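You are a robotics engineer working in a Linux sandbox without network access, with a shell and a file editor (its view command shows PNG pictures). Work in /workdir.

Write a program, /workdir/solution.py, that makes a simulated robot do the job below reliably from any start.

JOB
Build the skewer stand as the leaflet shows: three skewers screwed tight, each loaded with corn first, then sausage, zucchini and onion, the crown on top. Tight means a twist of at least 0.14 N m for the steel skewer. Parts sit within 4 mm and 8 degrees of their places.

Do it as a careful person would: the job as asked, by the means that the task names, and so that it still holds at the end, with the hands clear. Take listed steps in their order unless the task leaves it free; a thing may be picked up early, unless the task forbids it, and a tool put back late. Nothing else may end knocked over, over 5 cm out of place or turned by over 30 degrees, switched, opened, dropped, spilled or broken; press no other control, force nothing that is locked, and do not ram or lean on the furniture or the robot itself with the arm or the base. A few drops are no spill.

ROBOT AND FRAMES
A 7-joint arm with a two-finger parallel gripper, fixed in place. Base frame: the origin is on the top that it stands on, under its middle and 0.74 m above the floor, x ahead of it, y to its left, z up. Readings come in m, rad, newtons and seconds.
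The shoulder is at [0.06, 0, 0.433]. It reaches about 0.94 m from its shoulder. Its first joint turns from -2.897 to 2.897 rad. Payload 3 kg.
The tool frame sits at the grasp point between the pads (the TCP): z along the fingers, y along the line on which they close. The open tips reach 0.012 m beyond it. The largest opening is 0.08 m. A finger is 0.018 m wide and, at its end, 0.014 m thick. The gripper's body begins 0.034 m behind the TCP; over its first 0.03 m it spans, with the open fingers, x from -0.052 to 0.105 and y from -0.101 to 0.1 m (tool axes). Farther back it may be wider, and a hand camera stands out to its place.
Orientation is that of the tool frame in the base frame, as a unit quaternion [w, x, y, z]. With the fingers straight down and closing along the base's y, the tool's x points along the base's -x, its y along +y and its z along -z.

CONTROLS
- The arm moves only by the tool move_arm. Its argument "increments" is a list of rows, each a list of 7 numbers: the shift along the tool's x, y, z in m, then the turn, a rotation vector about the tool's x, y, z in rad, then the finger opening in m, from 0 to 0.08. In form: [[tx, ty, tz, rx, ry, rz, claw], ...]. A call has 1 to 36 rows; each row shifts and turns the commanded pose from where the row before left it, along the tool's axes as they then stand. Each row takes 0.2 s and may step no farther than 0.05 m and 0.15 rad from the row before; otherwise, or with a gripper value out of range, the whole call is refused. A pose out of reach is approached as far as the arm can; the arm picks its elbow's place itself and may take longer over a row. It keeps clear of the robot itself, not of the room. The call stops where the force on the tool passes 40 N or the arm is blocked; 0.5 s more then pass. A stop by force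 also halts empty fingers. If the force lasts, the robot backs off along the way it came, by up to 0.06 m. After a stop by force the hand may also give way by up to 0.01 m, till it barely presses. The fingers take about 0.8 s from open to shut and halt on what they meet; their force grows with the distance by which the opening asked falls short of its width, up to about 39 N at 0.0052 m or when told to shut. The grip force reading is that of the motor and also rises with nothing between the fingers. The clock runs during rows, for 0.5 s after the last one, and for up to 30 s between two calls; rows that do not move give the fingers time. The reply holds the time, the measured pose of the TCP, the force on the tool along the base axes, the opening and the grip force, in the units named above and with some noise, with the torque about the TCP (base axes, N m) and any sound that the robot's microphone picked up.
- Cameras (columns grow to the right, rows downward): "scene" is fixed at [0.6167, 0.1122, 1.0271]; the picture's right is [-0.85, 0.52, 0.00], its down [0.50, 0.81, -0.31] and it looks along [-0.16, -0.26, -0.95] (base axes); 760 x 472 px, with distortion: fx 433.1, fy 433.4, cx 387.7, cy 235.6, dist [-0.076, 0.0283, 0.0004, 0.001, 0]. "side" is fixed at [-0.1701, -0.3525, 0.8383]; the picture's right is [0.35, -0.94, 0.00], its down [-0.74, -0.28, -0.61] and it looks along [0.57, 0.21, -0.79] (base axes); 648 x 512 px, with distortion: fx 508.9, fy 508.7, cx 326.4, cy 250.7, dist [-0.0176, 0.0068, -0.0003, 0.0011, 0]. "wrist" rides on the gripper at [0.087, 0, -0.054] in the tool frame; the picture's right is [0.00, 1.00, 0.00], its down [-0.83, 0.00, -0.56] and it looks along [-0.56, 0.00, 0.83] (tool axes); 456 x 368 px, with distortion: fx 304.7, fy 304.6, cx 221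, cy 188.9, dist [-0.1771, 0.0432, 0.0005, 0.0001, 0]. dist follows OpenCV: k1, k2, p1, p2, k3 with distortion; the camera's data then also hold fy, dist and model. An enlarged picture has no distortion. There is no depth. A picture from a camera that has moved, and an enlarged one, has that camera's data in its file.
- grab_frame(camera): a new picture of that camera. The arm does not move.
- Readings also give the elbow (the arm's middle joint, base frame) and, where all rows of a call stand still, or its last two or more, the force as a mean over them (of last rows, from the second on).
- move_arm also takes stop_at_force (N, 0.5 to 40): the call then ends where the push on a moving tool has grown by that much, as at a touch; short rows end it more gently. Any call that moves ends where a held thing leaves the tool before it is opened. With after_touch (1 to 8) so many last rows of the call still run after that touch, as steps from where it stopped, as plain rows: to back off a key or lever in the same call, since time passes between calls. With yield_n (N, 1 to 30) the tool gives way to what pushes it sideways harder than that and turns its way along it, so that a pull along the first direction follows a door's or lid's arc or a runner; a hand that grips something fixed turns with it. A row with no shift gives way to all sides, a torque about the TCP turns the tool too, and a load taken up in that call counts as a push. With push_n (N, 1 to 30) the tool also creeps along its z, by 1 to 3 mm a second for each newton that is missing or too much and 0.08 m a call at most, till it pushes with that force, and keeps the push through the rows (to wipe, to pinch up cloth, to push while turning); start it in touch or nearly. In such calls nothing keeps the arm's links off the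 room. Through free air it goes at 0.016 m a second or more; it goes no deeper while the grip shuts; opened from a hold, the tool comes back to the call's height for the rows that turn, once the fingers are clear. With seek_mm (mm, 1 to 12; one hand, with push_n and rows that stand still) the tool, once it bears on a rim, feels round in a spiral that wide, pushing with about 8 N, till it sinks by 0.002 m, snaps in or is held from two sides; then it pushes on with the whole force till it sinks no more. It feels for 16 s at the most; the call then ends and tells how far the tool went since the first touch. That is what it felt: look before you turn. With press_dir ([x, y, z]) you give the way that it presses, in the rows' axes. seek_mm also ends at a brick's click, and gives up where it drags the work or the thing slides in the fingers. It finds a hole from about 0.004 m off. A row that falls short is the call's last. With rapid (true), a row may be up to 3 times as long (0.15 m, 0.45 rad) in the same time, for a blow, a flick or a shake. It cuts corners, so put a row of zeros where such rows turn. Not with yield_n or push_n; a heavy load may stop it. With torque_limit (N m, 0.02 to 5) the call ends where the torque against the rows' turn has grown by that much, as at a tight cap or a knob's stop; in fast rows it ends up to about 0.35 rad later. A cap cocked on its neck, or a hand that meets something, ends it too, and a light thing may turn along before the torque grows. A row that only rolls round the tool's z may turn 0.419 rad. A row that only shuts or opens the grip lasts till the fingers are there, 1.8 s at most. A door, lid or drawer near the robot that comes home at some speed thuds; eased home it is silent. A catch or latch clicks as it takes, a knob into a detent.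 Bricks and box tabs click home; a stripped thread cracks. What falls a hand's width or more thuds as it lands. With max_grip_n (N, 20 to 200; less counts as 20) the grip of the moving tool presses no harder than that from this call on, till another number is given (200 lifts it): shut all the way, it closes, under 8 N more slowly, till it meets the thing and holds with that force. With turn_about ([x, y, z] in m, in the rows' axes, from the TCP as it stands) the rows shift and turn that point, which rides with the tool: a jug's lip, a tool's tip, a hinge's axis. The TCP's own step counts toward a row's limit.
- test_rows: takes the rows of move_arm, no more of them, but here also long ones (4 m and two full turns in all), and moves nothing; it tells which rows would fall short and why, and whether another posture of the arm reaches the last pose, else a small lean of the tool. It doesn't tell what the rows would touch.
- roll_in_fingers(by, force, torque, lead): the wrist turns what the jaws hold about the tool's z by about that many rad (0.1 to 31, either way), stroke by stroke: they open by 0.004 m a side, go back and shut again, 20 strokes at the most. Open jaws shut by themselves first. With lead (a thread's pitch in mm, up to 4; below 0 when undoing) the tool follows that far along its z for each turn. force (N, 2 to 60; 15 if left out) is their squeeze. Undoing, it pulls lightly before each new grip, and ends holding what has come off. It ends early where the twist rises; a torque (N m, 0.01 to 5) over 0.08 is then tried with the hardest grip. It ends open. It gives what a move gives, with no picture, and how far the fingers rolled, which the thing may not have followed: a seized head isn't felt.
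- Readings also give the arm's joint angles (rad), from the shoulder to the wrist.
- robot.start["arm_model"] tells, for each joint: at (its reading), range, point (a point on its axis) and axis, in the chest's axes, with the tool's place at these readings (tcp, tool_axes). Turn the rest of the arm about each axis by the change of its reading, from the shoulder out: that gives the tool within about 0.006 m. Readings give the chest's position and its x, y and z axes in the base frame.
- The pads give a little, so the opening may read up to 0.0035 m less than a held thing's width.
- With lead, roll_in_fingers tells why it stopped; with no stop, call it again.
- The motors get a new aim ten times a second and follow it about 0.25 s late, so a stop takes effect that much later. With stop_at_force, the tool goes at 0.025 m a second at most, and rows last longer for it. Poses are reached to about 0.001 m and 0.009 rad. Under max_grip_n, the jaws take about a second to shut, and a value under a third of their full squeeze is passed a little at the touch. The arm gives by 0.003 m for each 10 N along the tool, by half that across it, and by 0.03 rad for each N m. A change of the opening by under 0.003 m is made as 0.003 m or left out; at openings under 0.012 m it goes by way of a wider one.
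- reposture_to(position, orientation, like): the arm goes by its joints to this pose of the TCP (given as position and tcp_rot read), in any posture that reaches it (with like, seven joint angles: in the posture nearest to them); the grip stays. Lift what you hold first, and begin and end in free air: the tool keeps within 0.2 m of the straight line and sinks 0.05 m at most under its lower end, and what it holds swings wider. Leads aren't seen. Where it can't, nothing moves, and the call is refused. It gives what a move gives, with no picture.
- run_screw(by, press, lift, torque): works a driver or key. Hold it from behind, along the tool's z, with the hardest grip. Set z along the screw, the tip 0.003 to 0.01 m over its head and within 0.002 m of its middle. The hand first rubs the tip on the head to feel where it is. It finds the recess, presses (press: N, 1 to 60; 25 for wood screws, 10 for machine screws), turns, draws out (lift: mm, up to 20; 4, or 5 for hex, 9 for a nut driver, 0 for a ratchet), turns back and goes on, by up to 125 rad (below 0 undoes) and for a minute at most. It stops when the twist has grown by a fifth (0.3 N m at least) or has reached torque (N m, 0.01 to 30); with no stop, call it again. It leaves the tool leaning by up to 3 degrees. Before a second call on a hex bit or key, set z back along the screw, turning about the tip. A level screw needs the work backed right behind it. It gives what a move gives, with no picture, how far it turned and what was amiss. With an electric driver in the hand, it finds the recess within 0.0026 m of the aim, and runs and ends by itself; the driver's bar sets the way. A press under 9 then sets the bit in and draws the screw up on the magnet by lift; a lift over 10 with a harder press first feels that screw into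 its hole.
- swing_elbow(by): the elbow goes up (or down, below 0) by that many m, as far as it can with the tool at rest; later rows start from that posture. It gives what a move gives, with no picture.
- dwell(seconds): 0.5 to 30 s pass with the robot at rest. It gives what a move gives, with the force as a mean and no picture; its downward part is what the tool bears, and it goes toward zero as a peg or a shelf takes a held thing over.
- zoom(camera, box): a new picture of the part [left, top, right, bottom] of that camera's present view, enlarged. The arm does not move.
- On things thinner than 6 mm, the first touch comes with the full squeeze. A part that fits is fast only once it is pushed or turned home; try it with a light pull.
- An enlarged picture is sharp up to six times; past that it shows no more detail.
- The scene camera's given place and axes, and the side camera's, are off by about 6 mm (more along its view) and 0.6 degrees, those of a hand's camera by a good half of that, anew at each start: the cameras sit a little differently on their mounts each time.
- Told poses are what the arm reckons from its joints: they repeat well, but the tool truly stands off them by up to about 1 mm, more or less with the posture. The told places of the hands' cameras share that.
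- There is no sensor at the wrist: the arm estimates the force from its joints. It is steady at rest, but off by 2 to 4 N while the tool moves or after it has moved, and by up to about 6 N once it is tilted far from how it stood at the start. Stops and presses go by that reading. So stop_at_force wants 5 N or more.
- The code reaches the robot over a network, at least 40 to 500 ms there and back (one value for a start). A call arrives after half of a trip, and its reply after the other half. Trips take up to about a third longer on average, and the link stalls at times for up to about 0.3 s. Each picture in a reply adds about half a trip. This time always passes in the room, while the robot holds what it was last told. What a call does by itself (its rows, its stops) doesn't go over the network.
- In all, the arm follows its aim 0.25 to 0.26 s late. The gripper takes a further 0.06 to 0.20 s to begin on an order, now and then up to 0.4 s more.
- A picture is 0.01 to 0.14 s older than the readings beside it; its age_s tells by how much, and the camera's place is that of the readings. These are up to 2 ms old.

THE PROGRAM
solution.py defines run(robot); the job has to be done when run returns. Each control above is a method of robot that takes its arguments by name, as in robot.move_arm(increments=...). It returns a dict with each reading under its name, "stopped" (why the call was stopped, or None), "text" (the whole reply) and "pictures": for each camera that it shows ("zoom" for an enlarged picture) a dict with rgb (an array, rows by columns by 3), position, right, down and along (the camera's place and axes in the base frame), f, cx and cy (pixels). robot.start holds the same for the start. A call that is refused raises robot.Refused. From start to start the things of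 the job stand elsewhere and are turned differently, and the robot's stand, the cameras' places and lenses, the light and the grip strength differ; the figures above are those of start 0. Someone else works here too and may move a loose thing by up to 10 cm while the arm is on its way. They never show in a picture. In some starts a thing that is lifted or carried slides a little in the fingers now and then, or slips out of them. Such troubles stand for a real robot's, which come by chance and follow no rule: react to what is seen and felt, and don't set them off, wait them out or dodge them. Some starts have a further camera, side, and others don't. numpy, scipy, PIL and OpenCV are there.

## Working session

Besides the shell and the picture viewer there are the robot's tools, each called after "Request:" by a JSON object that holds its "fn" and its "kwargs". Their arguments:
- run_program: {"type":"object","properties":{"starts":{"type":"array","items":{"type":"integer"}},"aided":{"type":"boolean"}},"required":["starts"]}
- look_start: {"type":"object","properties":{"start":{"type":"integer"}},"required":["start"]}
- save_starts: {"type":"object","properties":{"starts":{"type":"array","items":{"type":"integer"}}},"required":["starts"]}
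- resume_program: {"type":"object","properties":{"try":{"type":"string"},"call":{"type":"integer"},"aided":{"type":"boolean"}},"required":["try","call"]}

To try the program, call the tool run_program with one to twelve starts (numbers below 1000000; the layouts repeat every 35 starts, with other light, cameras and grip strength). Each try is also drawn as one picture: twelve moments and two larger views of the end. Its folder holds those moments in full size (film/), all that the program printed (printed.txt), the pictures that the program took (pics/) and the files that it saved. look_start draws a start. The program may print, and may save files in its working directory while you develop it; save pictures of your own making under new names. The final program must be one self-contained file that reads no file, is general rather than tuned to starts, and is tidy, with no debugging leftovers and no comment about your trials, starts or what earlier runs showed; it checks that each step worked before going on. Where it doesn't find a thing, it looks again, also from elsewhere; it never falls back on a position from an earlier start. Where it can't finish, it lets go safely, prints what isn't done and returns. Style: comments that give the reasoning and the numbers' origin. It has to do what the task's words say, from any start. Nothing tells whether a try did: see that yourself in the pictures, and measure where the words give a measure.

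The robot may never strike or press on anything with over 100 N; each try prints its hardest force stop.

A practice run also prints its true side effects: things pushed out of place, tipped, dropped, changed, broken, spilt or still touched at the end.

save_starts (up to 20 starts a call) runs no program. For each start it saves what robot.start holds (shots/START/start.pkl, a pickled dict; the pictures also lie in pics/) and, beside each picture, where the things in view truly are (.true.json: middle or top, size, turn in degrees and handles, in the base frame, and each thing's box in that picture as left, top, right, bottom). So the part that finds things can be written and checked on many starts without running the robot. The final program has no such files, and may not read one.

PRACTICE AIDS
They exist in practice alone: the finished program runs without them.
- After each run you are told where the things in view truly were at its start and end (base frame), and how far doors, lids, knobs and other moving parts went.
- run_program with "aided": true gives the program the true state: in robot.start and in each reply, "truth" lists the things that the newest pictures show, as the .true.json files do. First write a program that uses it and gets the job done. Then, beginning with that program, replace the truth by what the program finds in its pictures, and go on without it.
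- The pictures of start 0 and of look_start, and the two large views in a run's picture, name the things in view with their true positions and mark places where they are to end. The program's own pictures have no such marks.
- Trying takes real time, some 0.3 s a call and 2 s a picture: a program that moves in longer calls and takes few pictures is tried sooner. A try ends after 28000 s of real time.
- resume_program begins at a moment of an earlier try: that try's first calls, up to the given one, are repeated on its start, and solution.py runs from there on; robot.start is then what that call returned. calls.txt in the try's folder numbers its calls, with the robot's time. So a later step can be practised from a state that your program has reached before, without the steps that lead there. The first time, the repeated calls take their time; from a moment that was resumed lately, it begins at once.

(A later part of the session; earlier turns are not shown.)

View /workdir/pics/v.png

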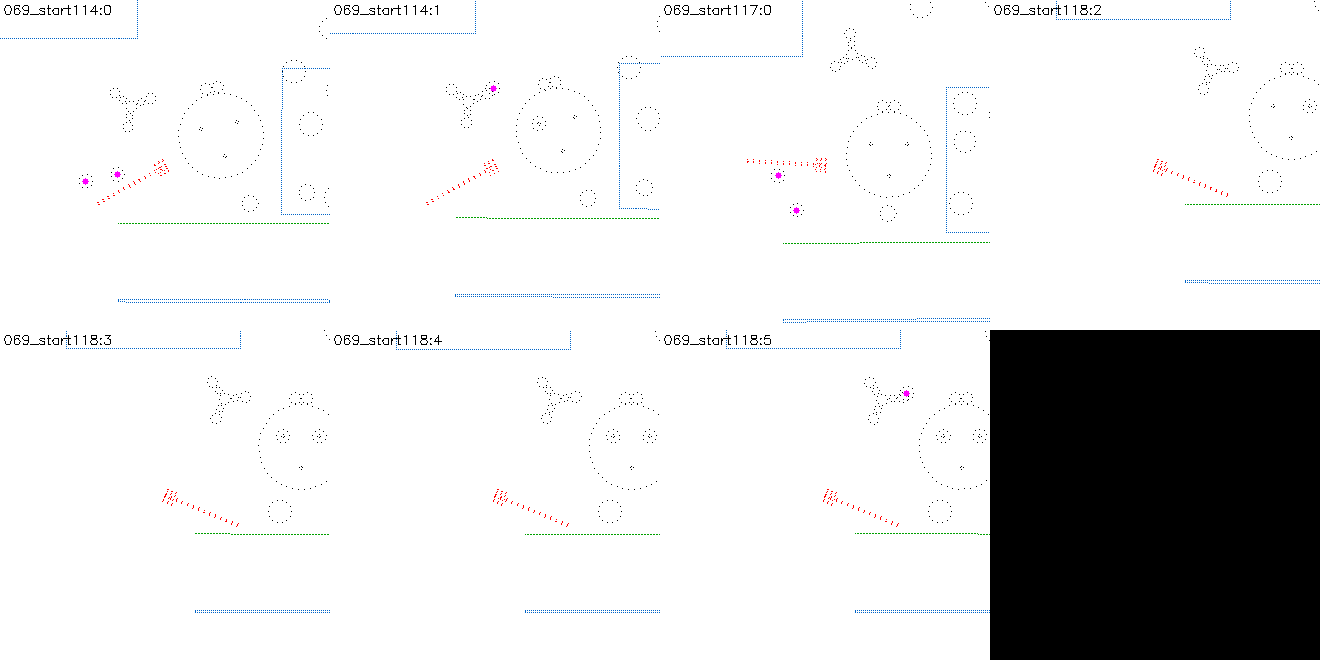

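```bash
cd /workdir; wc -l src/*.py; cat src/a_base.py src/b_view.py src/c_room.py src/d_fit.py
```

```text
    90 src/a_base.py
   105 src/b_view.py
    86 src/c_room.py
   133 src/d_fit.py
   190 src/e_spot.py
    55 src/e_tshapes.py
   232 src/f_world.py
   143 src/g_arm.py
   395 src/h_plan.py
   276 src/i_scout.py
   220 src/j_hand.py
   181 src/k_job.py
  2106 total
"""Build the upright skewer stand of the leaflet.

The hand camera surveys the table, is calibrated on the pan, and then looks at each part
again just before it is taken and just before it is put on. Lengths are in m, angles in
rad; a pose is a 4 x 4 matrix. Sizes of parts, room and hand were measured in calibrated
pictures, except where a comment names the robot's description.
"""
from collections import namedtuple
from contextlib import suppress
from copy import copy
from functools import cache, partial
from itertools import chain, permutations, product, repeat

import cv2
import numpy as np
from scipy.spatial import cKDTree
from scipy.spatial.transform import Rotation

UP = np.array([0.0, 0.0, 1.0])
TURN = 2 * np.pi


# ---------------------------------------------------------------------------- geometry

def pose(position=(0, 0, 0), turn=(0, 0, 0)):
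    """A pose from a position and either a rotation vector or a matrix of axes."""
    result = np.eye(4)
    result[:3, :3] = turn if np.ndim(turn) == 2 else Rotation.from_rotvec(turn).as_matrix()
    result[:3, 3] = position
    return result


def place(frame, points):
    return np.asarray(points) @ frame[:3, :3].T + frame[:3, 3]


def inverse(frame):
    return pose(-frame[:3, 3] @ frame[:3, :3], frame[:3, :3].T)


def shifted(frame, by):
    return pose(by) @ frame


def rotation_vector(matrix):
    return Rotation.from_matrix(matrix[:3, :3]).as_rotvec()


def unit(vectors):
    return vectors / (np.linalg.norm(vectors, axis=-1, keepdims=True) + 1e-12)


def dot(a, b):
    return (a * b).sum(-1, keepdims=True)


def heading(vector):
    return np.arctan2(vector[1], vector[0])


def level(angle):
    """The level unit vector with this heading."""
    return np.stack([np.cos(angle), np.sin(angle), np.zeros_like(angle)], -1)


def wrap(angle, period=TURN):
    return (angle + period / 2) % period - period / 2


def tilt(frame):
    return np.arccos(np.clip(frame[2, 2], -1, 1))


def apart(a, b):
    """Distance on the table's plane."""
    return np.linalg.norm(np.asarray(a)[..., :2] - np.asarray(b)[..., :2], axis=-1)


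def circle(radius, height, count=48, centre=(0, 0, 0)):
    return radius * level(np.arange(count) * TURN / count) + height * UP + centre


def line(start, end, step):
    count = int(np.ceil(np.linalg.norm(np.subtract(end, start)) / step)) + 1
    return np.linspace(start, end, count)


def ramp(value, low, high):
    """0 at low, 1 at high and straight between."""
    return np.clip((value - low) / (high - low), 0, 1)


# ---------------------------------------------------------------------------- pictures

class Camera:
    """What all pictures of the hand camera share: its true seat and its colour cast."""

    def __init__(self, start):
        model = start["arm_model"]
        tool = pose(start["position"], np.transpose(model["tool_axes"]))
        self.seat = inverse(tool) @ self.told_pose(start["pictures"]["wrist"])
        self.error = np.eye(4)
        self.doubt = 0.005  # how far the told place may be off until it is calibrated
        self.wood = np.zeros(2)

    @staticmethod
    def told_pose(picture):
        axes = np.stack([picture[name] for name in ("right", "down", "along")], 1)
        return pose(picture["position"], Rotation.from_matrix(axes).as_matrix())


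class View:
    """One picture of the hand camera, read by points in the base frame."""

    def __init__(self, picture, camera, opening):
        self.camera, self.opening = camera, opening
        self.told = camera.told_pose(picture)
        self.tool = self.told @ inverse(camera.seat)
        self.focal = np.array([picture["f"], picture.get("fy", picture["f"])])
        self.middle = np.array([picture["cx"], picture["cy"]])
        self.distortion = picture.get("dist", (0, 0, 0, 0, 0))
        self.rgb = cv2.GaussianBlur(picture["rgb"].astype(np.float32), (0, 0), 0.7)
        self.open = np.ones(self.rgb.shape[:2], np.uint8)
        self.open[:2], self.open[-2:], self.open[:, :2], self.open[:, -2:] = 0, 0, 0, 0
        for side in (-1, 1):
            self.hide(place(self.tool, self.finger(side)))

    def finger(self, side):
        """Corners round a finger, in tool axes, grown by the doubt in the camera's seat."""
        grow, inner = self.camera.doubt, self.opening / 2
        return [(x * (0.011 + grow), side * (inner + y), z)
                for x in (-1, 1)
                for y, z in ((-grow, 0.013 + grow), (0.016 + grow, 0.013 + grow),
                             (-grow, -0.03), (0.03 + grow, -0.03))]

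    def hide(self, corners):
        """Leave out the part of the picture that a near body with these corners covers."""
        hull = cv2.convexHull(np.round(self.pixels(corners)).astype(np.int32))
        cv2.fillConvexPoly(self.open, hull, 0)

    @property
    def pose(self):
        return self.told @ self.camera.error

    @property
    def eye(self):
        return self.pose[:3, 3]

    def footprint(self):
        """Middle and half the side of a square that holds what the view shows of the table."""
        axis = self.pose[:3, 2]
        reach = self.eye[2] / max(-axis[2], 0.6)
        return self.eye + reach * axis, min(0.9 * reach, 0.45)

    def pixels(self, points, error=None):
        frame = self.pose if error is None else self.told @ error
        local = (np.asarray(points) - frame[:3, 3]) @ frame[:3, :3]
        flat = local[..., :2] / np.maximum(local[..., 2:], 1e-4)
        # The lens model holds only inside the picture: keep what lies far out, far out.
        x, y = flat[..., 0].clip(-3, 3), flat[..., 1].clip(-3, 3)
        k1, k2, p1, p2, k3 = self.distortion
        r2 = np.minimum(x * x + y * y, 1.6)
        gain = 1 + r2 * (k1 + r2 * (k2 + r2 * k3))
        bent = np.stack([x * gain + 2 * p1 * x * y + p2 * (r2 + 2 * x * x),
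                         y * gain + 2 * p2 * x * y + p1 * (r2 + 2 * y * y)], -1)
        return bent * self.focal + self.middle

    def read(self, pixels):
        """Colours at a grid of pixels, and whether each is in open view."""
        grid = np.atleast_2d(pixels.T).T.astype(np.float32).reshape(len(pixels), -1, 2)
        rgb = cv2.remap(self.rgb, grid, None, cv2.INTER_LINEAR, borderMode=cv2.BORDER_REPLICATE)
        seen = cv2.remap(self.open, grid, None, cv2.INTER_NEAREST) > 0
        return rgb.reshape(*pixels.shape[:-1], 3), seen.reshape(pixels.shape[:-1])

    def tones(self, points):
        """Brightness, warmth and pinkness at these points, and whether each is seen.

        All three are logarithms, so shadow changes only the first. Warmth (red over blue)
        and pinkness (red and blue over green) count from the table's wood, which takes out
        the colour cast of the light and the camera.
        """
        rgb, seen = self.read(self.pixels(points))
        red, green, blue = np.moveaxis(np.log(rgb + 4), -1, 0)
        return Tones((red + green + blue) / 3, red - blue - self.camera.wood[0],
                     red + blue - 2 * green - self.camera.wood[1], seen)


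Tones = namedtuple("Tones", "bright warm pink seen")


def plan_grid(centre, half, cell, height):
    """Points of a level square, as rows by columns by 3."""
    steps = np.arange(-half, half + cell / 2, cell)
    x, y = np.meshgrid(steps + centre[0], steps + centre[1])
    return np.stack([x, y, np.full_like(x, height)], -1)


# ---------------------------------------------------------------------------- the room

def plan_of(views, cell):
    """A plan of the table's plane: each cell has the tones of the view most nearly above."""
    points = plan_grid((0.3, 0.0), 0.95, cell, 0.0)
    nearest = np.full(points.shape[:2], np.inf)
    layers = np.zeros((3, *nearest.shape), np.float32)
    for view in views:
        tones = view.tones(points)
        distance = np.where(tones.seen, apart(points, view.eye), np.inf)
        layers = np.where(distance < nearest, tones[:3], layers)
        nearest = np.minimum(nearest, distance)
    return points, Tones(*layers, np.isfinite(nearest))


def wood_colour(views):
    """Warmth and pinkness of the table: of all bright colours near the robot, the commonest."""
    points, plan = plan_of(views, 0.01)
    near = plan.seen & (apart(points, (0, 0)) < 0.6)
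    near &= plan.bright > np.percentile(plan.bright[near], 80) - 0.7
    near &= plan.warm > np.percentile(plan.warm[near], 35)
    return views[0].camera.wood + [np.median(plan.warm[near]), np.median(plan.pink[near])]


# The table stands in a corner. Its own axes start there: x along the side wall, y along the
# back wall. The leaflet, an A3 card, leans towards the back wall on a narrower prop.
TABLE_DEPTH = 0.795
LEAFLET_FROM, LEAFLET_TO, LEAFLET_FOOT = 0.238, 0.661, 0.19
LEAFLET_LEAN, LEAFLET_TOP, OVERHANG = np.radians(30), 0.264, 0.06
LEAFLET = np.array([(LEAFLET_FOOT - height * np.tan(LEAFLET_LEAN), side, height) for side, height in (
    (LEAFLET_FROM, 0), (LEAFLET_TO, 0), (LEAFLET_TO, LEAFLET_TOP), (LEAFLET_FROM, LEAFLET_TOP))])
BOARD_HEIGHT = 0.009
BOARD = np.array([[0.207, 0.112, -0.01], [0.498, 0.33, BOARD_HEIGHT]])  # the cutting board
WORK_WIDTH = 0.92  # beyond it stand the jars and the leaflet of another job
BOARD_RIM = np.array(list(product(*BOARD.T[:2], [BOARD_HEIGHT])))[[0, 1, 3, 2, 0]]
BORDERS = [  # where the wood ends at something pale, with the wood on the left
    ((0.05, 0, 0), (TABLE_DEPTH - 0.02, 0, 0)),
    ((LEAFLET_FOOT, LEAFLET_TO, 0), (LEAFLET_FOOT, LEAFLET_FROM, 0)),
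    ((-0.005, 0.95, 0), (-0.005, 0.02, 0)),
    *zip(BOARD_RIM, BOARD_RIM[1:]),
]


def find_corner(views):
    """The pose of the table's corner, from a search of all places and headings."""
    cell = 0.01
    points, plan = plan_of(views, cell)
    wood = np.where(plan.seen, ramp(plan.warm, -0.3, 0.05) - 0.5, 0).astype(np.float32)
    wood[plan.warm > 0.55] = 0  # floor and cupboards are browner still and tell nothing
    best_score, best = -np.inf, None
    for angle in np.radians(np.arange(0, 360, 2)):
        pattern = np.zeros((201, 201), np.float32)
        for (start, end), step in product(BORDERS, (-4, -3, -2, -1, 1, 2, 3, 4)):
            inward = level(heading(np.subtract(end, start)) + TURN / 4)
            strip = place(pose(turn=angle * UP), line(start, end, cell) + step * cell * inward)
            column, row, _ = np.round(strip / cell).astype(int).T + 100
            pattern[row, column] = np.sign(step)
        score = cv2.filter2D(wood, -1, pattern, borderType=cv2.BORDER_CONSTANT)
        if score.max() > best_score:
            best_score, best = score.max(), pose(points.reshape(-1, 3)[score.argmax()], angle * UP)
    return best


def corner_shape(eye):
    """The foot of the side wall and of the leaflet: the two that the hand comes close to."""
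    return np.vstack([straight_edge(start, end, COOLER, 0.006) for start, end in BORDERS[:2]])


def leaflet_shape(eye):
    a, b, c, d = LEAFLET
    return np.vstack([straight_edge(a, b, WARMER, 0.008), straight_edge(b, c, DARKER, 0.004),
                      straight_edge(c, d, ANY, 0.008), straight_edge(d, a, DARKER, 0.004)])


def board_shape(eye):
    return np.vstack([straight_edge(end, start, WARMER, 0.006) for start, end in BORDERS[3:]])


def find_room(views):
    """Leaflet and board stand square to the walls, but not always in the same place."""
    corner = fit(corner_shape, find_corner(views), views, (0.01, 0.01, 0, 0, 0, 0.025), 0.03, slack=0.002).pose
    leaflet = fit(leaflet_shape, corner, views, (0.005, 0.025, 0, 0, 0, 0.005), 0.06, slack=0.002).pose
    board = fit(board_shape, corner, views, (0.012, 0.012, 0, 0, 0, 0.005), 0.03, slack=0.002).pose
    return Room(corner, leaflet, board)


# ---------------------------------------------------------------------------- fitting outlines

# A shape is a function of the eye's place (in the shape's axes) that lists the edges in sight.
# Walking along an edge, its inside is on the left. The contrast says how brightness, warmth
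# and pinkness change from the inside out; ANY takes whatever change there is.
ANY, BRIGHTER, DARKER, WARMER, COOLER = (0, 0, 0), (1, 0, 0), (-1, 0, 0), (0, 1, 0), (0, -1, 0)
TONE_AXES = np.array([[1 / 3, 1 / 3, 1 / 3], [1, 0, -1], [1, -2, 1]])
CLEAR_EDGE = 0.12  # change over two pixels; grain alone stays under half of it
Fit = namedtuple("Fit", "pose support count")


def edge(points, along, contrast):
    return np.hstack([points, np.broadcast_to(along, np.shape(points)),
                      np.broadcast_to(contrast, np.shape(points))])


def straight_edge(start, end, contrast, step=0.002):
    return edge(line(start, end, step), np.subtract(end, start), contrast)


def round_edge(radius, height, contrast, centre=(0, 0, 0), count=48, keep=None):
    """A level circle; keep picks its points by their outward directions and places."""
    outward, points = circle(1, 0, count), circle(radius, height, count, centre)
    edges = edge(points, np.cross(UP, outward), contrast)
    return edges if keep is None else edges[keep(outward, points)]


def facing(eye, low, high):
    """Picks the points of a circle by the cosine between their outward direction and the eye."""
    def keep(outward, points):
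        sight = (eye - points) / np.linalg.norm(eye - points, axis=1, keepdims=True)
        cosine = (outward * sight).sum(1)
        return (cosine >= low) & (cosine <= high)
    return keep


class Probe:
    """Strength of the picture's edges across each point of a shape, as a view shows it."""

    def __init__(self, view, shape, frame, reach):
        edges = shape(place(inverse(frame), view.eye))
        body, along, contrast = edges[:, :3], edges[:, 3:6], edges[:, 6:]
        pixels = view.pixels(place(frame, body))
        tangent = view.pixels(place(frame, body + 1e-4 * along)) - pixels
        tangent /= np.linalg.norm(tangent, axis=1, keepdims=True) + 1e-12
        normal = tangent[:, ::-1] * [-1, 1]
        depth = np.linalg.norm(place(frame, body) - view.eye, axis=1)
        self.scale = np.median(depth) / view.focal[0]  # m for each pixel
        self.half = int(np.clip(reach / self.scale, 3, 45))
        across = np.arange(-self.half - 1, self.half + 2)[None, :, None] * normal[:, None]
        strips = [view.read(pixels[:, None] + across + side * tangent[:, None]) for side in (-1.5, 0, 1.5)]
        rgb, seen = np.mean([strip[0] for strip in strips], 0), strips[1][1]
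        slope = (rgb[:, 2:] - rgb[:, :-2]) / (rgb.mean(1, keepdims=True) + 8) @ TONE_AXES.T
        strength = np.where(contrast.any(1)[:, None], (slope * contrast[:, None]).sum(2),
                            np.linalg.norm(slope * [1, 0.7, 0.5], axis=2))
        strength *= seen[:, 2:] & seen[:, :-2]
        use = seen[:, self.half - 1:self.half + 4].all(1)
        self.strength, self.use = strength[use], use
        # How far each point moves across its edge, in pixels, as the shape's pose (six
        # numbers) and the camera's seat (six more) change.
        nudges = [pose(step[:3], step[3:]) for step in np.eye(6) * 1e-5]
        moved = [view.pixels(place(frame @ nudge, body)) for nudge in nudges]
        moved += [view.pixels(place(frame, body), view.camera.error @ nudge) for nudge in nudges]
        self.gain = ((np.array(moved) - pixels) * normal).sum(2).T[use] / 1e-5

    def score(self, changes, blur):
        """For each trial change, how much edge there is within blur (m) of the moved points."""
        width = max(blur / self.scale, 0.5)
        near = cv2.dilate(self.strength.clip(0, 2.5 * CLEAR_EDGE), np.ones((1, 1 + 2 * int(width / 2))))
        near = cv2.GaussianBlur(near, (2 * int(width) + 3, 1), width / 2 + 0.3)
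        near[:, [0, -1]] = 0
        index = np.round(changes @ self.gain.T).astype(int).clip(-self.half, self.half) + self.half
        return near[np.arange(len(near)), index].sum(1)

    def peaks(self):
        """Where the best edge lies for each point (m, outward), and whether it is a clear one."""
        strength, rows = self.strength, np.arange(len(self.strength))
        offset = np.arange(-self.half, self.half + 1)
        index = (strength * np.exp(-0.5 * (offset / self.half) ** 2))[:, 1:-1].argmax(1) + 1
        before, peak, after = (strength[rows, index + k] for k in (-1, 0, 1))
        fine = 0.5 * (after - before) / np.maximum(2 * peak - before - after, 1e-6)
        clear = (peak > CLEAR_EDGE / 2) & (peak >= before) & (peak >= after)
        return (offset[index] + fine.clip(-0.5, 0.5)) * self.scale, clear * ramp(peak, 0, CLEAR_EDGE)


def fit(shape, guess, views, doubt, reach, seat_doubt=np.zeros(6), slack=0.0004):
    """Move a shape from its guessed pose till its edges lie on those in the views.

    doubt holds the spreads of the guess (shifts, then turns, in the shape's axes; 0 holds
    one fast) and reach how far its edges may be off. With seat_doubt the camera's seat is
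    corrected too. slack is how far a real edge may lie from the ideal one.
    """
    camera, seat = views[0].camera, views[0].camera.error
    spread, change = np.r_[doubt, seat_doubt], np.zeros(12)

    def probes(within):
        camera.error = seat @ pose(change[6:9], change[9:])
        frame = guess @ pose(change[:3], change[3:6])
        found = (Probe(view, shape, frame, within) for view in views)
        return frame, [probe for probe in found if len(probe.gain) >= 8]

    # Textures hold many false edges, so random trials of the whole outline come first,
    # ever closer round the best so far.
    random = np.random.default_rng(0)
    for share in (1, 0.5, 0.25):
        seen = probes(reach * share)[1]
        trials = random.normal(size=(1500, 12)) * spread * share
        trials[0] = 0
        score = sum((probe.score(trials, reach * share / 5) for probe in seen), np.zeros(len(trials)))
        change += trials[score.argmax()]
    # Then least squares. Errors along an outline are not independent: a view counts as a
    # dozen points, however many were read.
    for share in (4, 3, 2, 1.5, 1, 1):
        normal, right = np.eye(12), -change / np.maximum(spread, 1e-12)
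        for probe in probes(max(2 * slack * share, 0.0))[1]:
            offset, clear = probe.peaks()
            limit = max(slack, probe.scale / 2)
            weight = clear / (1 + (offset / (limit * share)) ** 2) ** 2 * 12 / len(offset) / limit ** 2
            gain = probe.gain * probe.scale * spread
            normal, right = normal + gain.T * weight @ gain, right + gain.T * weight @ offset
        change += np.linalg.solve(normal, right) * spread
    frame, seen = probes(2 * slack)
    hits = [(clear > 0.5) & (abs(offset) < max(2 * slack, 1.2 * probe.scale))
            for probe in seen for offset, clear in [probe.peaks()]]
    hits = np.concatenate(hits + [np.zeros(0)])
    return Fit(frame, hits.mean() if len(hits) else 0.0, len(hits))


def likelier(near, wide):
    """A wide search always finds a few more edges in the background, so it has to win clearly."""
    return wide if wide.support > near.support + 0.2 else near
```

```bash
cd /workdir; cat src/e_spot.py src/e_tshapes.py
```

```text
# ---------------------------------------------------------------------------- the parts

# Every part's own axes start at the middle of its underside, with z up.
PAN_RADIUS, PAN_HEIGHT = 0.0848, 0.0193
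HANDLE_END, HANDLE_SIDE = 0.1074, 0.022
HANDLE_UNDERSIDE, HANDLE_TOP = 0.015, 0.018
STUD_CIRCLE, STUD_TOP = 0.042, 0.025
FOOT_RADIUS, FOOT_HEIGHT = 0.0135, 0.018
ROD_RADIUS, SKEWER_LENGTH = 0.003, 0.156
HOLE_RADIUS = 0.004
RING_RADIUS, RING_HEIGHT = 0.0105, 0.004  # the crown's three rings
KNOB_RADIUS, KNOB_TOP = 0.011, 0.034

Colour = namedtuple("Colour", "warm pink")  # the ranges seen from near and far, in light and shade
Food = namedtuple("Food", "radius height face cut skin")  # face is the radius of the cut face
FOODS = {  # in the leaflet's order
    "corn": Food(0.023, 0.028, 0.0212, Colour((0.45, 1.5), (-1.5, -0.55)), Colour((0.5, 1.3), (-1.2, -0.55))),
    "sausage": Food(0.016, 0.026, 0.016, Colour((-0.1, 0.1), (0.3, 0.4)), Colour((0.3, 1.2), (0.2, 0.45))),
    "zucchini": Food(0.0215, 0.022, 0.0211, Colour((-0.38, -0.25), (-0.19, -0.11)), Colour((-0.4, 0.3), (-1.5, -0.6))),
    "onion": Food(0.023, 0.024, 0.0217, Colour((-0.6, -0.45), (0.22, 0.3)), Colour((-0.5, 0.05), (0.7, 1.9))),
}
Sighting = namedtuple("Sighting", "score pose")
CELL = 0.0015


def top_of(kind):
    """Height of the face by which a part is known."""
    return FOODS[kind].height if kind in FOODS else {"skewer": FOOT_HEIGHT, "crown": KNOB_TOP}[kind]


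def ring_mean(layer, inner, outer, cell=CELL):
    """For each cell of a plan, the layer's mean over a ring round it."""
    distance = apart(plan_grid((0, 0), np.ceil(outer / cell) * cell, cell, 0), (0, 0))
    kernel = ramp(distance, outer + cell / 2, outer - cell / 2)
    kernel *= ramp(distance, inner - cell / 2, inner + cell / 2) if inner else 1
    return cv2.filter2D(layer.astype(np.float32), -1, kernel / kernel.sum(), borderType=cv2.BORDER_CONSTANT)


def summits(score, points, least, spacing, cell=CELL):
    """The places where a score peaks above least, best first."""
    size = 2 * int(spacing / cell) + 1
    score = score.astype(np.float32)
    tops = (score >= cv2.dilate(score, np.ones((size, size)))) & (score > least)
    return sorted(zip(score[tops], points[tops]), key=lambda top: -top[0])


def likeness(tones, colour):
    """How well tones fit a colour: 1 within its ranges, and falling off outside."""
    warm, pink = tones.warm - tones.warm.clip(*colour.warm), tones.pink - tones.pink.clip(*colour.pink)
    return tones.seen * np.exp(-0.5 * ((warm / 0.19) ** 2 + (pink / 0.115) ** 2))


def steel(tones):
    """Bare steel mirrors the ceiling: it is far cooler than wood, and not dark."""
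    return tones.seen * ramp(tones.warm, -0.25, -0.45)


def iron(tones, scene):
    """The pan is as cool as steel, but far darker than most of a scene."""
    usual = np.percentile(scene.bright[scene.seen], 75) if scene.seen.any() else 0
    return steel(tones) * ramp(tones.bright, usual - 0.3, usual - 0.6)


def spot_food(view, kind, centre, half):
    """Slices lying flat: a disc of the cut face's colour with a dark hole, which lids lack."""
    food = FOODS[kind]
    inner = 0.014 if kind == "corn" else 0.006  # corn has a pale core
    points = plan_grid(centre, half, CELL, food.height + BOARD_HEIGHT / 2)
    tones = view.tones(points)
    hole = ring_mean(tones.bright, 0.006, 0.009) - ring_mean(tones.bright, 0, 0.003)
    score = ring_mean(likeness(tones, food.cut), inner, food.radius - 0.004) * hole.clip(0, 1)
    found = []
    for _, point in summits(score, points, 0.08, 0.012):
        # Edges and print pass that test on average; a slice passes it on all eight sides.
        rim = view.tones(circle(0.0075, 0, 32, point))
        ring = view.tones(circle((inner + food.radius - 0.004) / 2, 0, 32, point))
        depth = rim.bright.reshape(8, -1).mean(1).min() - view.tones(circle(0.002, 0, 8, point)).bright.mean()
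        sides = np.sort(likeness(ring, food.cut).reshape(8, -1).mean(1))
        value = rim.seen.all() * ramp(depth, 0.03, 0.25) * (sides.mean() + sides[1]) / 2
        found.append(Sighting(value, pose(point - (food.height + BOARD_HEIGHT / 2) * UP)))
    return found


def spot_askew(view, kind):
    """Middles of what may be a part that has fallen over: a patch of a slice's skin, or a foot of steel."""
    cell, radius = 0.003, FOODS[kind].radius if kind in FOODS else FOOT_RADIUS
    points = plan_grid(*view.footprint(), cell, radius)
    tones = view.tones(points)
    layer = likeness(tones, FOODS[kind].skin) if kind in FOODS else steel(tones) * (1 - iron(tones, tones))
    score = ring_mean(layer, 0, radius, cell) - 2 * ring_mean(layer, radius + 0.006, radius + 0.012, cell)
    return [point for _, point in summits(score, points, 0.2, 0.03, cell)]


def slice_match(food, view, middles, axes):
    """For trial poses of a slice: how much of it the view would show, and how much of that has its colours."""
    outward = np.tile(circle(1, 0, 18), (4, 1))
    steps = np.repeat([[-3], [-1], [1], [3]], 18, 0)
    # Four rings on the skin and two on each face; all these points stand for about the same area.
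    body = np.vstack([food.radius * outward + steps / 8 * food.height * UP,
                      food.radius * (0.55 + 0.1 * abs(steps)) * outward + np.sign(steps) * food.height / 2 * UP])
    points, normals = body @ axes + middles, np.vstack([outward, np.sign(steps) * UP]) @ axes
    tones = view.tones(points)
    area = tones.seen * dot(unit(view.eye - points), normals)[..., 0].clip(0)
    match = np.where(np.arange(len(body)) < len(outward), likeness(tones, food.skin), likeness(tones, food.cut))
    return area.sum(1), (area * match).sum(1)


def skewer_match(view, middles, axes):
    """The same for a toppled skewer: its upper side is cooler or brighter than what lies to its left and right."""
    heights = np.r_[np.repeat([0.004, 0.014], 3), np.linspace(0.026, 0.15, 16)][:, None]
    radii = np.where(heights < FOOT_HEIGHT, FOOT_RADIUS, ROD_RADIUS)
    within = np.r_[[-0.006, 0, 0.006] * 2, np.zeros(16)][:, None]
    points = middles + (heights - FOOT_HEIGHT / 2) * axes[:, 2:]
    across = unit(np.cross(axes[:, 2:], view.eye - middles))
    left, right = (view.tones(points + side * (radii + 0.0035) * across) for side in (-1, 1))
    inside = view.tones(points + within * across + 0.8 * radii * UP)
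    step = np.maximum(np.minimum(left.warm, right.warm) - inside.warm,
                      0.5 * (inside.bright - np.maximum(left.bright, right.bright)))
    seen = left.seen & inside.seen & right.seen
    return seen.sum(1), (seen * (points[..., 2] > 0) * ramp(step, 0, 0.3)).sum(1)


def fit_askew(kind, middle, views):
    """The pose of a slice or a skewer that may lie any way, from random trials ever closer round the best."""
    match = partial(slice_match, FOODS[kind]) if kind in FOODS else skewer_match
    best, random = np.tile([*middle, 0, 0], (20, 1)), np.random.default_rng(0)
    for shift, turn in ((0.004, 1.1), (0.005, 0.4), (0.004, 0.15), (0.003, 0.07), (0.0015, 0.04), (0.0007, 0.02)):
        trials = np.vstack([best, *(best + random.normal(size=(200, *best.shape)) * (shift, shift, shift, turn, turn))])
        axes = Rotation.from_rotvec(np.pad(trials[:, 3:], ((0, 0), (0, 1)))).as_matrix().transpose(0, 2, 1)
        shown, right = np.sum([match(view, trials[:, None, :3], axes) for view in views], 0)
        order = np.argsort((0.5 if kind in FOODS else 0.2) * shown - right)
        best, winner = trials[order[:len(best)]], order[0]
    frame = pose(best[0, :3], axes[winner].T)
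    if kind in FOODS and tilt(frame) > np.pi / 2:  # its faces are alike
        frame = frame @ FINGERS_DOWN
    return Fit(frame @ pose(-top_of(kind) / 2 * UP), right[winner] / max(shown[winner], 1), shown[winner])


def spot_skewers(view, centre, half):
    """Standing skewers: the foot's top is a small cool disc with warmer things all round."""
    points = plan_grid(centre, half, CELL, FOOT_HEIGHT)
    tones = view.tones(points)
    step = ring_mean(tones.warm, 0.016, 0.021) - ring_mean(tones.warm, 0.005, 0.012)
    score = ring_mean(steel(tones), 0.005, 0.012) * ramp(step, 0.1, 0.7)
    score *= ramp(ring_mean(steel(tones), 0.017, 0.022), 0.5, 0.15)
    score *= ramp(ring_mean(tones.pink, 0.005, 0.012), 0.4, 0.25) * (ring_mean(tones.seen, 0, 0.018) > 0.9)
    return [Sighting(value, pose(point - FOOT_HEIGHT * UP))
            for value, point in summits(score, points, 0.2, 0.015)]


def spot_crown(view, centre, half):
    """A red knob with three steel arms round it. A sausage is less pink, an onion's skin pinker and cooler."""
    points = plan_grid(centre, half, CELL, 0.03)
    tones = view.tones(points)
    red = tones.seen * ramp(tones.pink, 0.35, 0.52) * ramp(tones.pink - tones.warm, 0.9, 0.68)
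    found = []
    for _, point in summits(ring_mean(red, 0, 0.007) - ring_mean(red, 0.016, 0.022), points, 0.3, 0.015):
        angles = np.radians(np.arange(0, 360, 3))
        spokes = level(angles)[:, None] * np.linspace(0.018, 0.036, 8)[:, None] + [*point[:2], 0.004]
        around = view.tones(spokes)
        arms = (steel(around) + 0.4 * ~around.seen).mean(1).reshape(3, -1).mean(0)
        contrast = arms - np.roll(arms, len(arms) // 2)
        contrast = contrast + np.roll(contrast, 1) + np.roll(contrast, -1)
        if contrast.max() / 3 > 0.2:
            found.append(Sighting(contrast.max() / 3, pose([*point[:2], 0], angles[contrast.argmax()] * UP)))
    return found


def spot_pan(view, centre, half):
    """A large dark, colourless disc; x points along its handle."""
    cell = 0.003
    points = plan_grid(centre, half, cell, PAN_HEIGHT)
    tones = view.tones(points)
    score = ring_mean(iron(tones, tones), 0.068, 0.082, cell) - ring_mean(iron(tones, tones), 0.089, 0.103, cell)
    found = []
    for value, point in summits(score, points, 0.45, 0.05, cell):
        angles = np.radians(np.arange(0, 360, 2))
        tab = np.array(list(product(np.linspace(0.09, 0.104, 4), np.linspace(-0.018, 0.018, 9), [-0.003])))
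        handle = iron(view.tones(np.array([place(pose(point, a * UP), tab) for a in angles])), tones).mean(1)
        found.append(Sighting(value * handle.max(), pose(point - PAN_HEIGHT * UP, angles[handle.argmax()] * UP)))
    return found


def spot(view, kind, centre, half, least=0.3):
    """Parts of a kind that the view shows in a square round a place, best first."""
    special = {"pan": spot_pan, "skewer": spot_skewers, "crown": spot_crown}
    found = special[kind](view, centre, half) if kind in special else spot_food(view, kind, centre, half)
    return sorted((one for one in found if one.score >= least), key=lambda one: -one.score)


def pan_shape(eye):
    """The dark pan's outline against the table: its rim and the handle that is flush with it."""
    contrast = np.add(BRIGHTER, 0.5 * np.array(WARMER))

    def beside_handle(low, high):
        return lambda outward, points: facing(eye, low, high)(outward, points) & (outward[:, 0] < 0.95)

    edges = [round_edge(PAN_RADIUS, PAN_HEIGHT, contrast, count=120, keep=beside_handle(-1, 0)),
             round_edge(PAN_RADIUS, 0.0, contrast, count=120, keep=beside_handle(0.1, 1))]
    for start, end in (((0.087, -HANDLE_SIDE), (HANDLE_END - 0.003, -HANDLE_SIDE)),
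                       ((HANDLE_END - 0.003, HANDLE_SIDE), (0.087, HANDLE_SIDE)),
                       ((HANDLE_END, -0.016), (HANDLE_END, 0.016))):
        along = np.subtract(end, start)
        side_in_sight = (eye[:2] - start) @ [along[1], -along[0]] > 0
        height = HANDLE_UNDERSIDE if side_in_sight else HANDLE_TOP
        edges.append(straight_edge((*start, height), (*end, height), contrast, 0.001 if along[0] else 0.004))
    return np.vstack(edges)


def drum(eye, radius, low, high, contrast, waist=None):
    """The outline of an upright cylinder, which may bulge to a waist, and the rim of its top."""
    waist = waist or radius
    spread = np.arccos(min(waist / np.linalg.norm(eye[:2]), 1))
    right, left = (waist * level(heading(eye) + side * spread) for side in (1, -1))
    a, b = (low + share * (high - low) for share in (0.25, 0.75))
    return np.vstack([round_edge(radius, high, contrast, count=36, keep=facing(eye, -1, 0)),
                      round_edge(radius, high, ANY, count=36, keep=facing(eye, 0, 1)),
                      round_edge(radius, low, contrast, count=36, keep=facing(eye, 0.15, 1)),
                      straight_edge(right + a * UP, right + b * UP, contrast, 0.004),
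                      straight_edge(left + b * UP, left + a * UP, contrast, 0.004)])


def slice_shape(food):
    def shape(eye):
        return np.vstack([round_edge(HOLE_RADIUS, food.height, BRIGHTER, count=30),
                          drum(eye, food.face, 0.0, food.height, ANY, food.radius)])
    return shape


def skewer_shape(eye):
    """Only the top of the foot shows well: its side and the rod mirror the table."""
    return round_edge(FOOT_RADIUS, FOOT_HEIGHT, ANY)


def crown_shape(eye):
    edges = [drum(eye, KNOB_RADIUS, 0.012, KNOB_TOP, ANY)]
    for ring in circle(STUD_CIRCLE, 0, 3):
        edges += [round_edge(HOLE_RADIUS, RING_HEIGHT, ANY, ring, 16),
                  round_edge(RING_RADIUS, RING_HEIGHT, ANY, ring, 24, lambda outward, _: outward @ unit(ring) > -0.8)]
    return np.vstack(edges)


SHAPES = {"skewer": skewer_shape, "crown": crown_shape, **{kind: slice_shape(food) for kind, food in FOODS.items()}}
```

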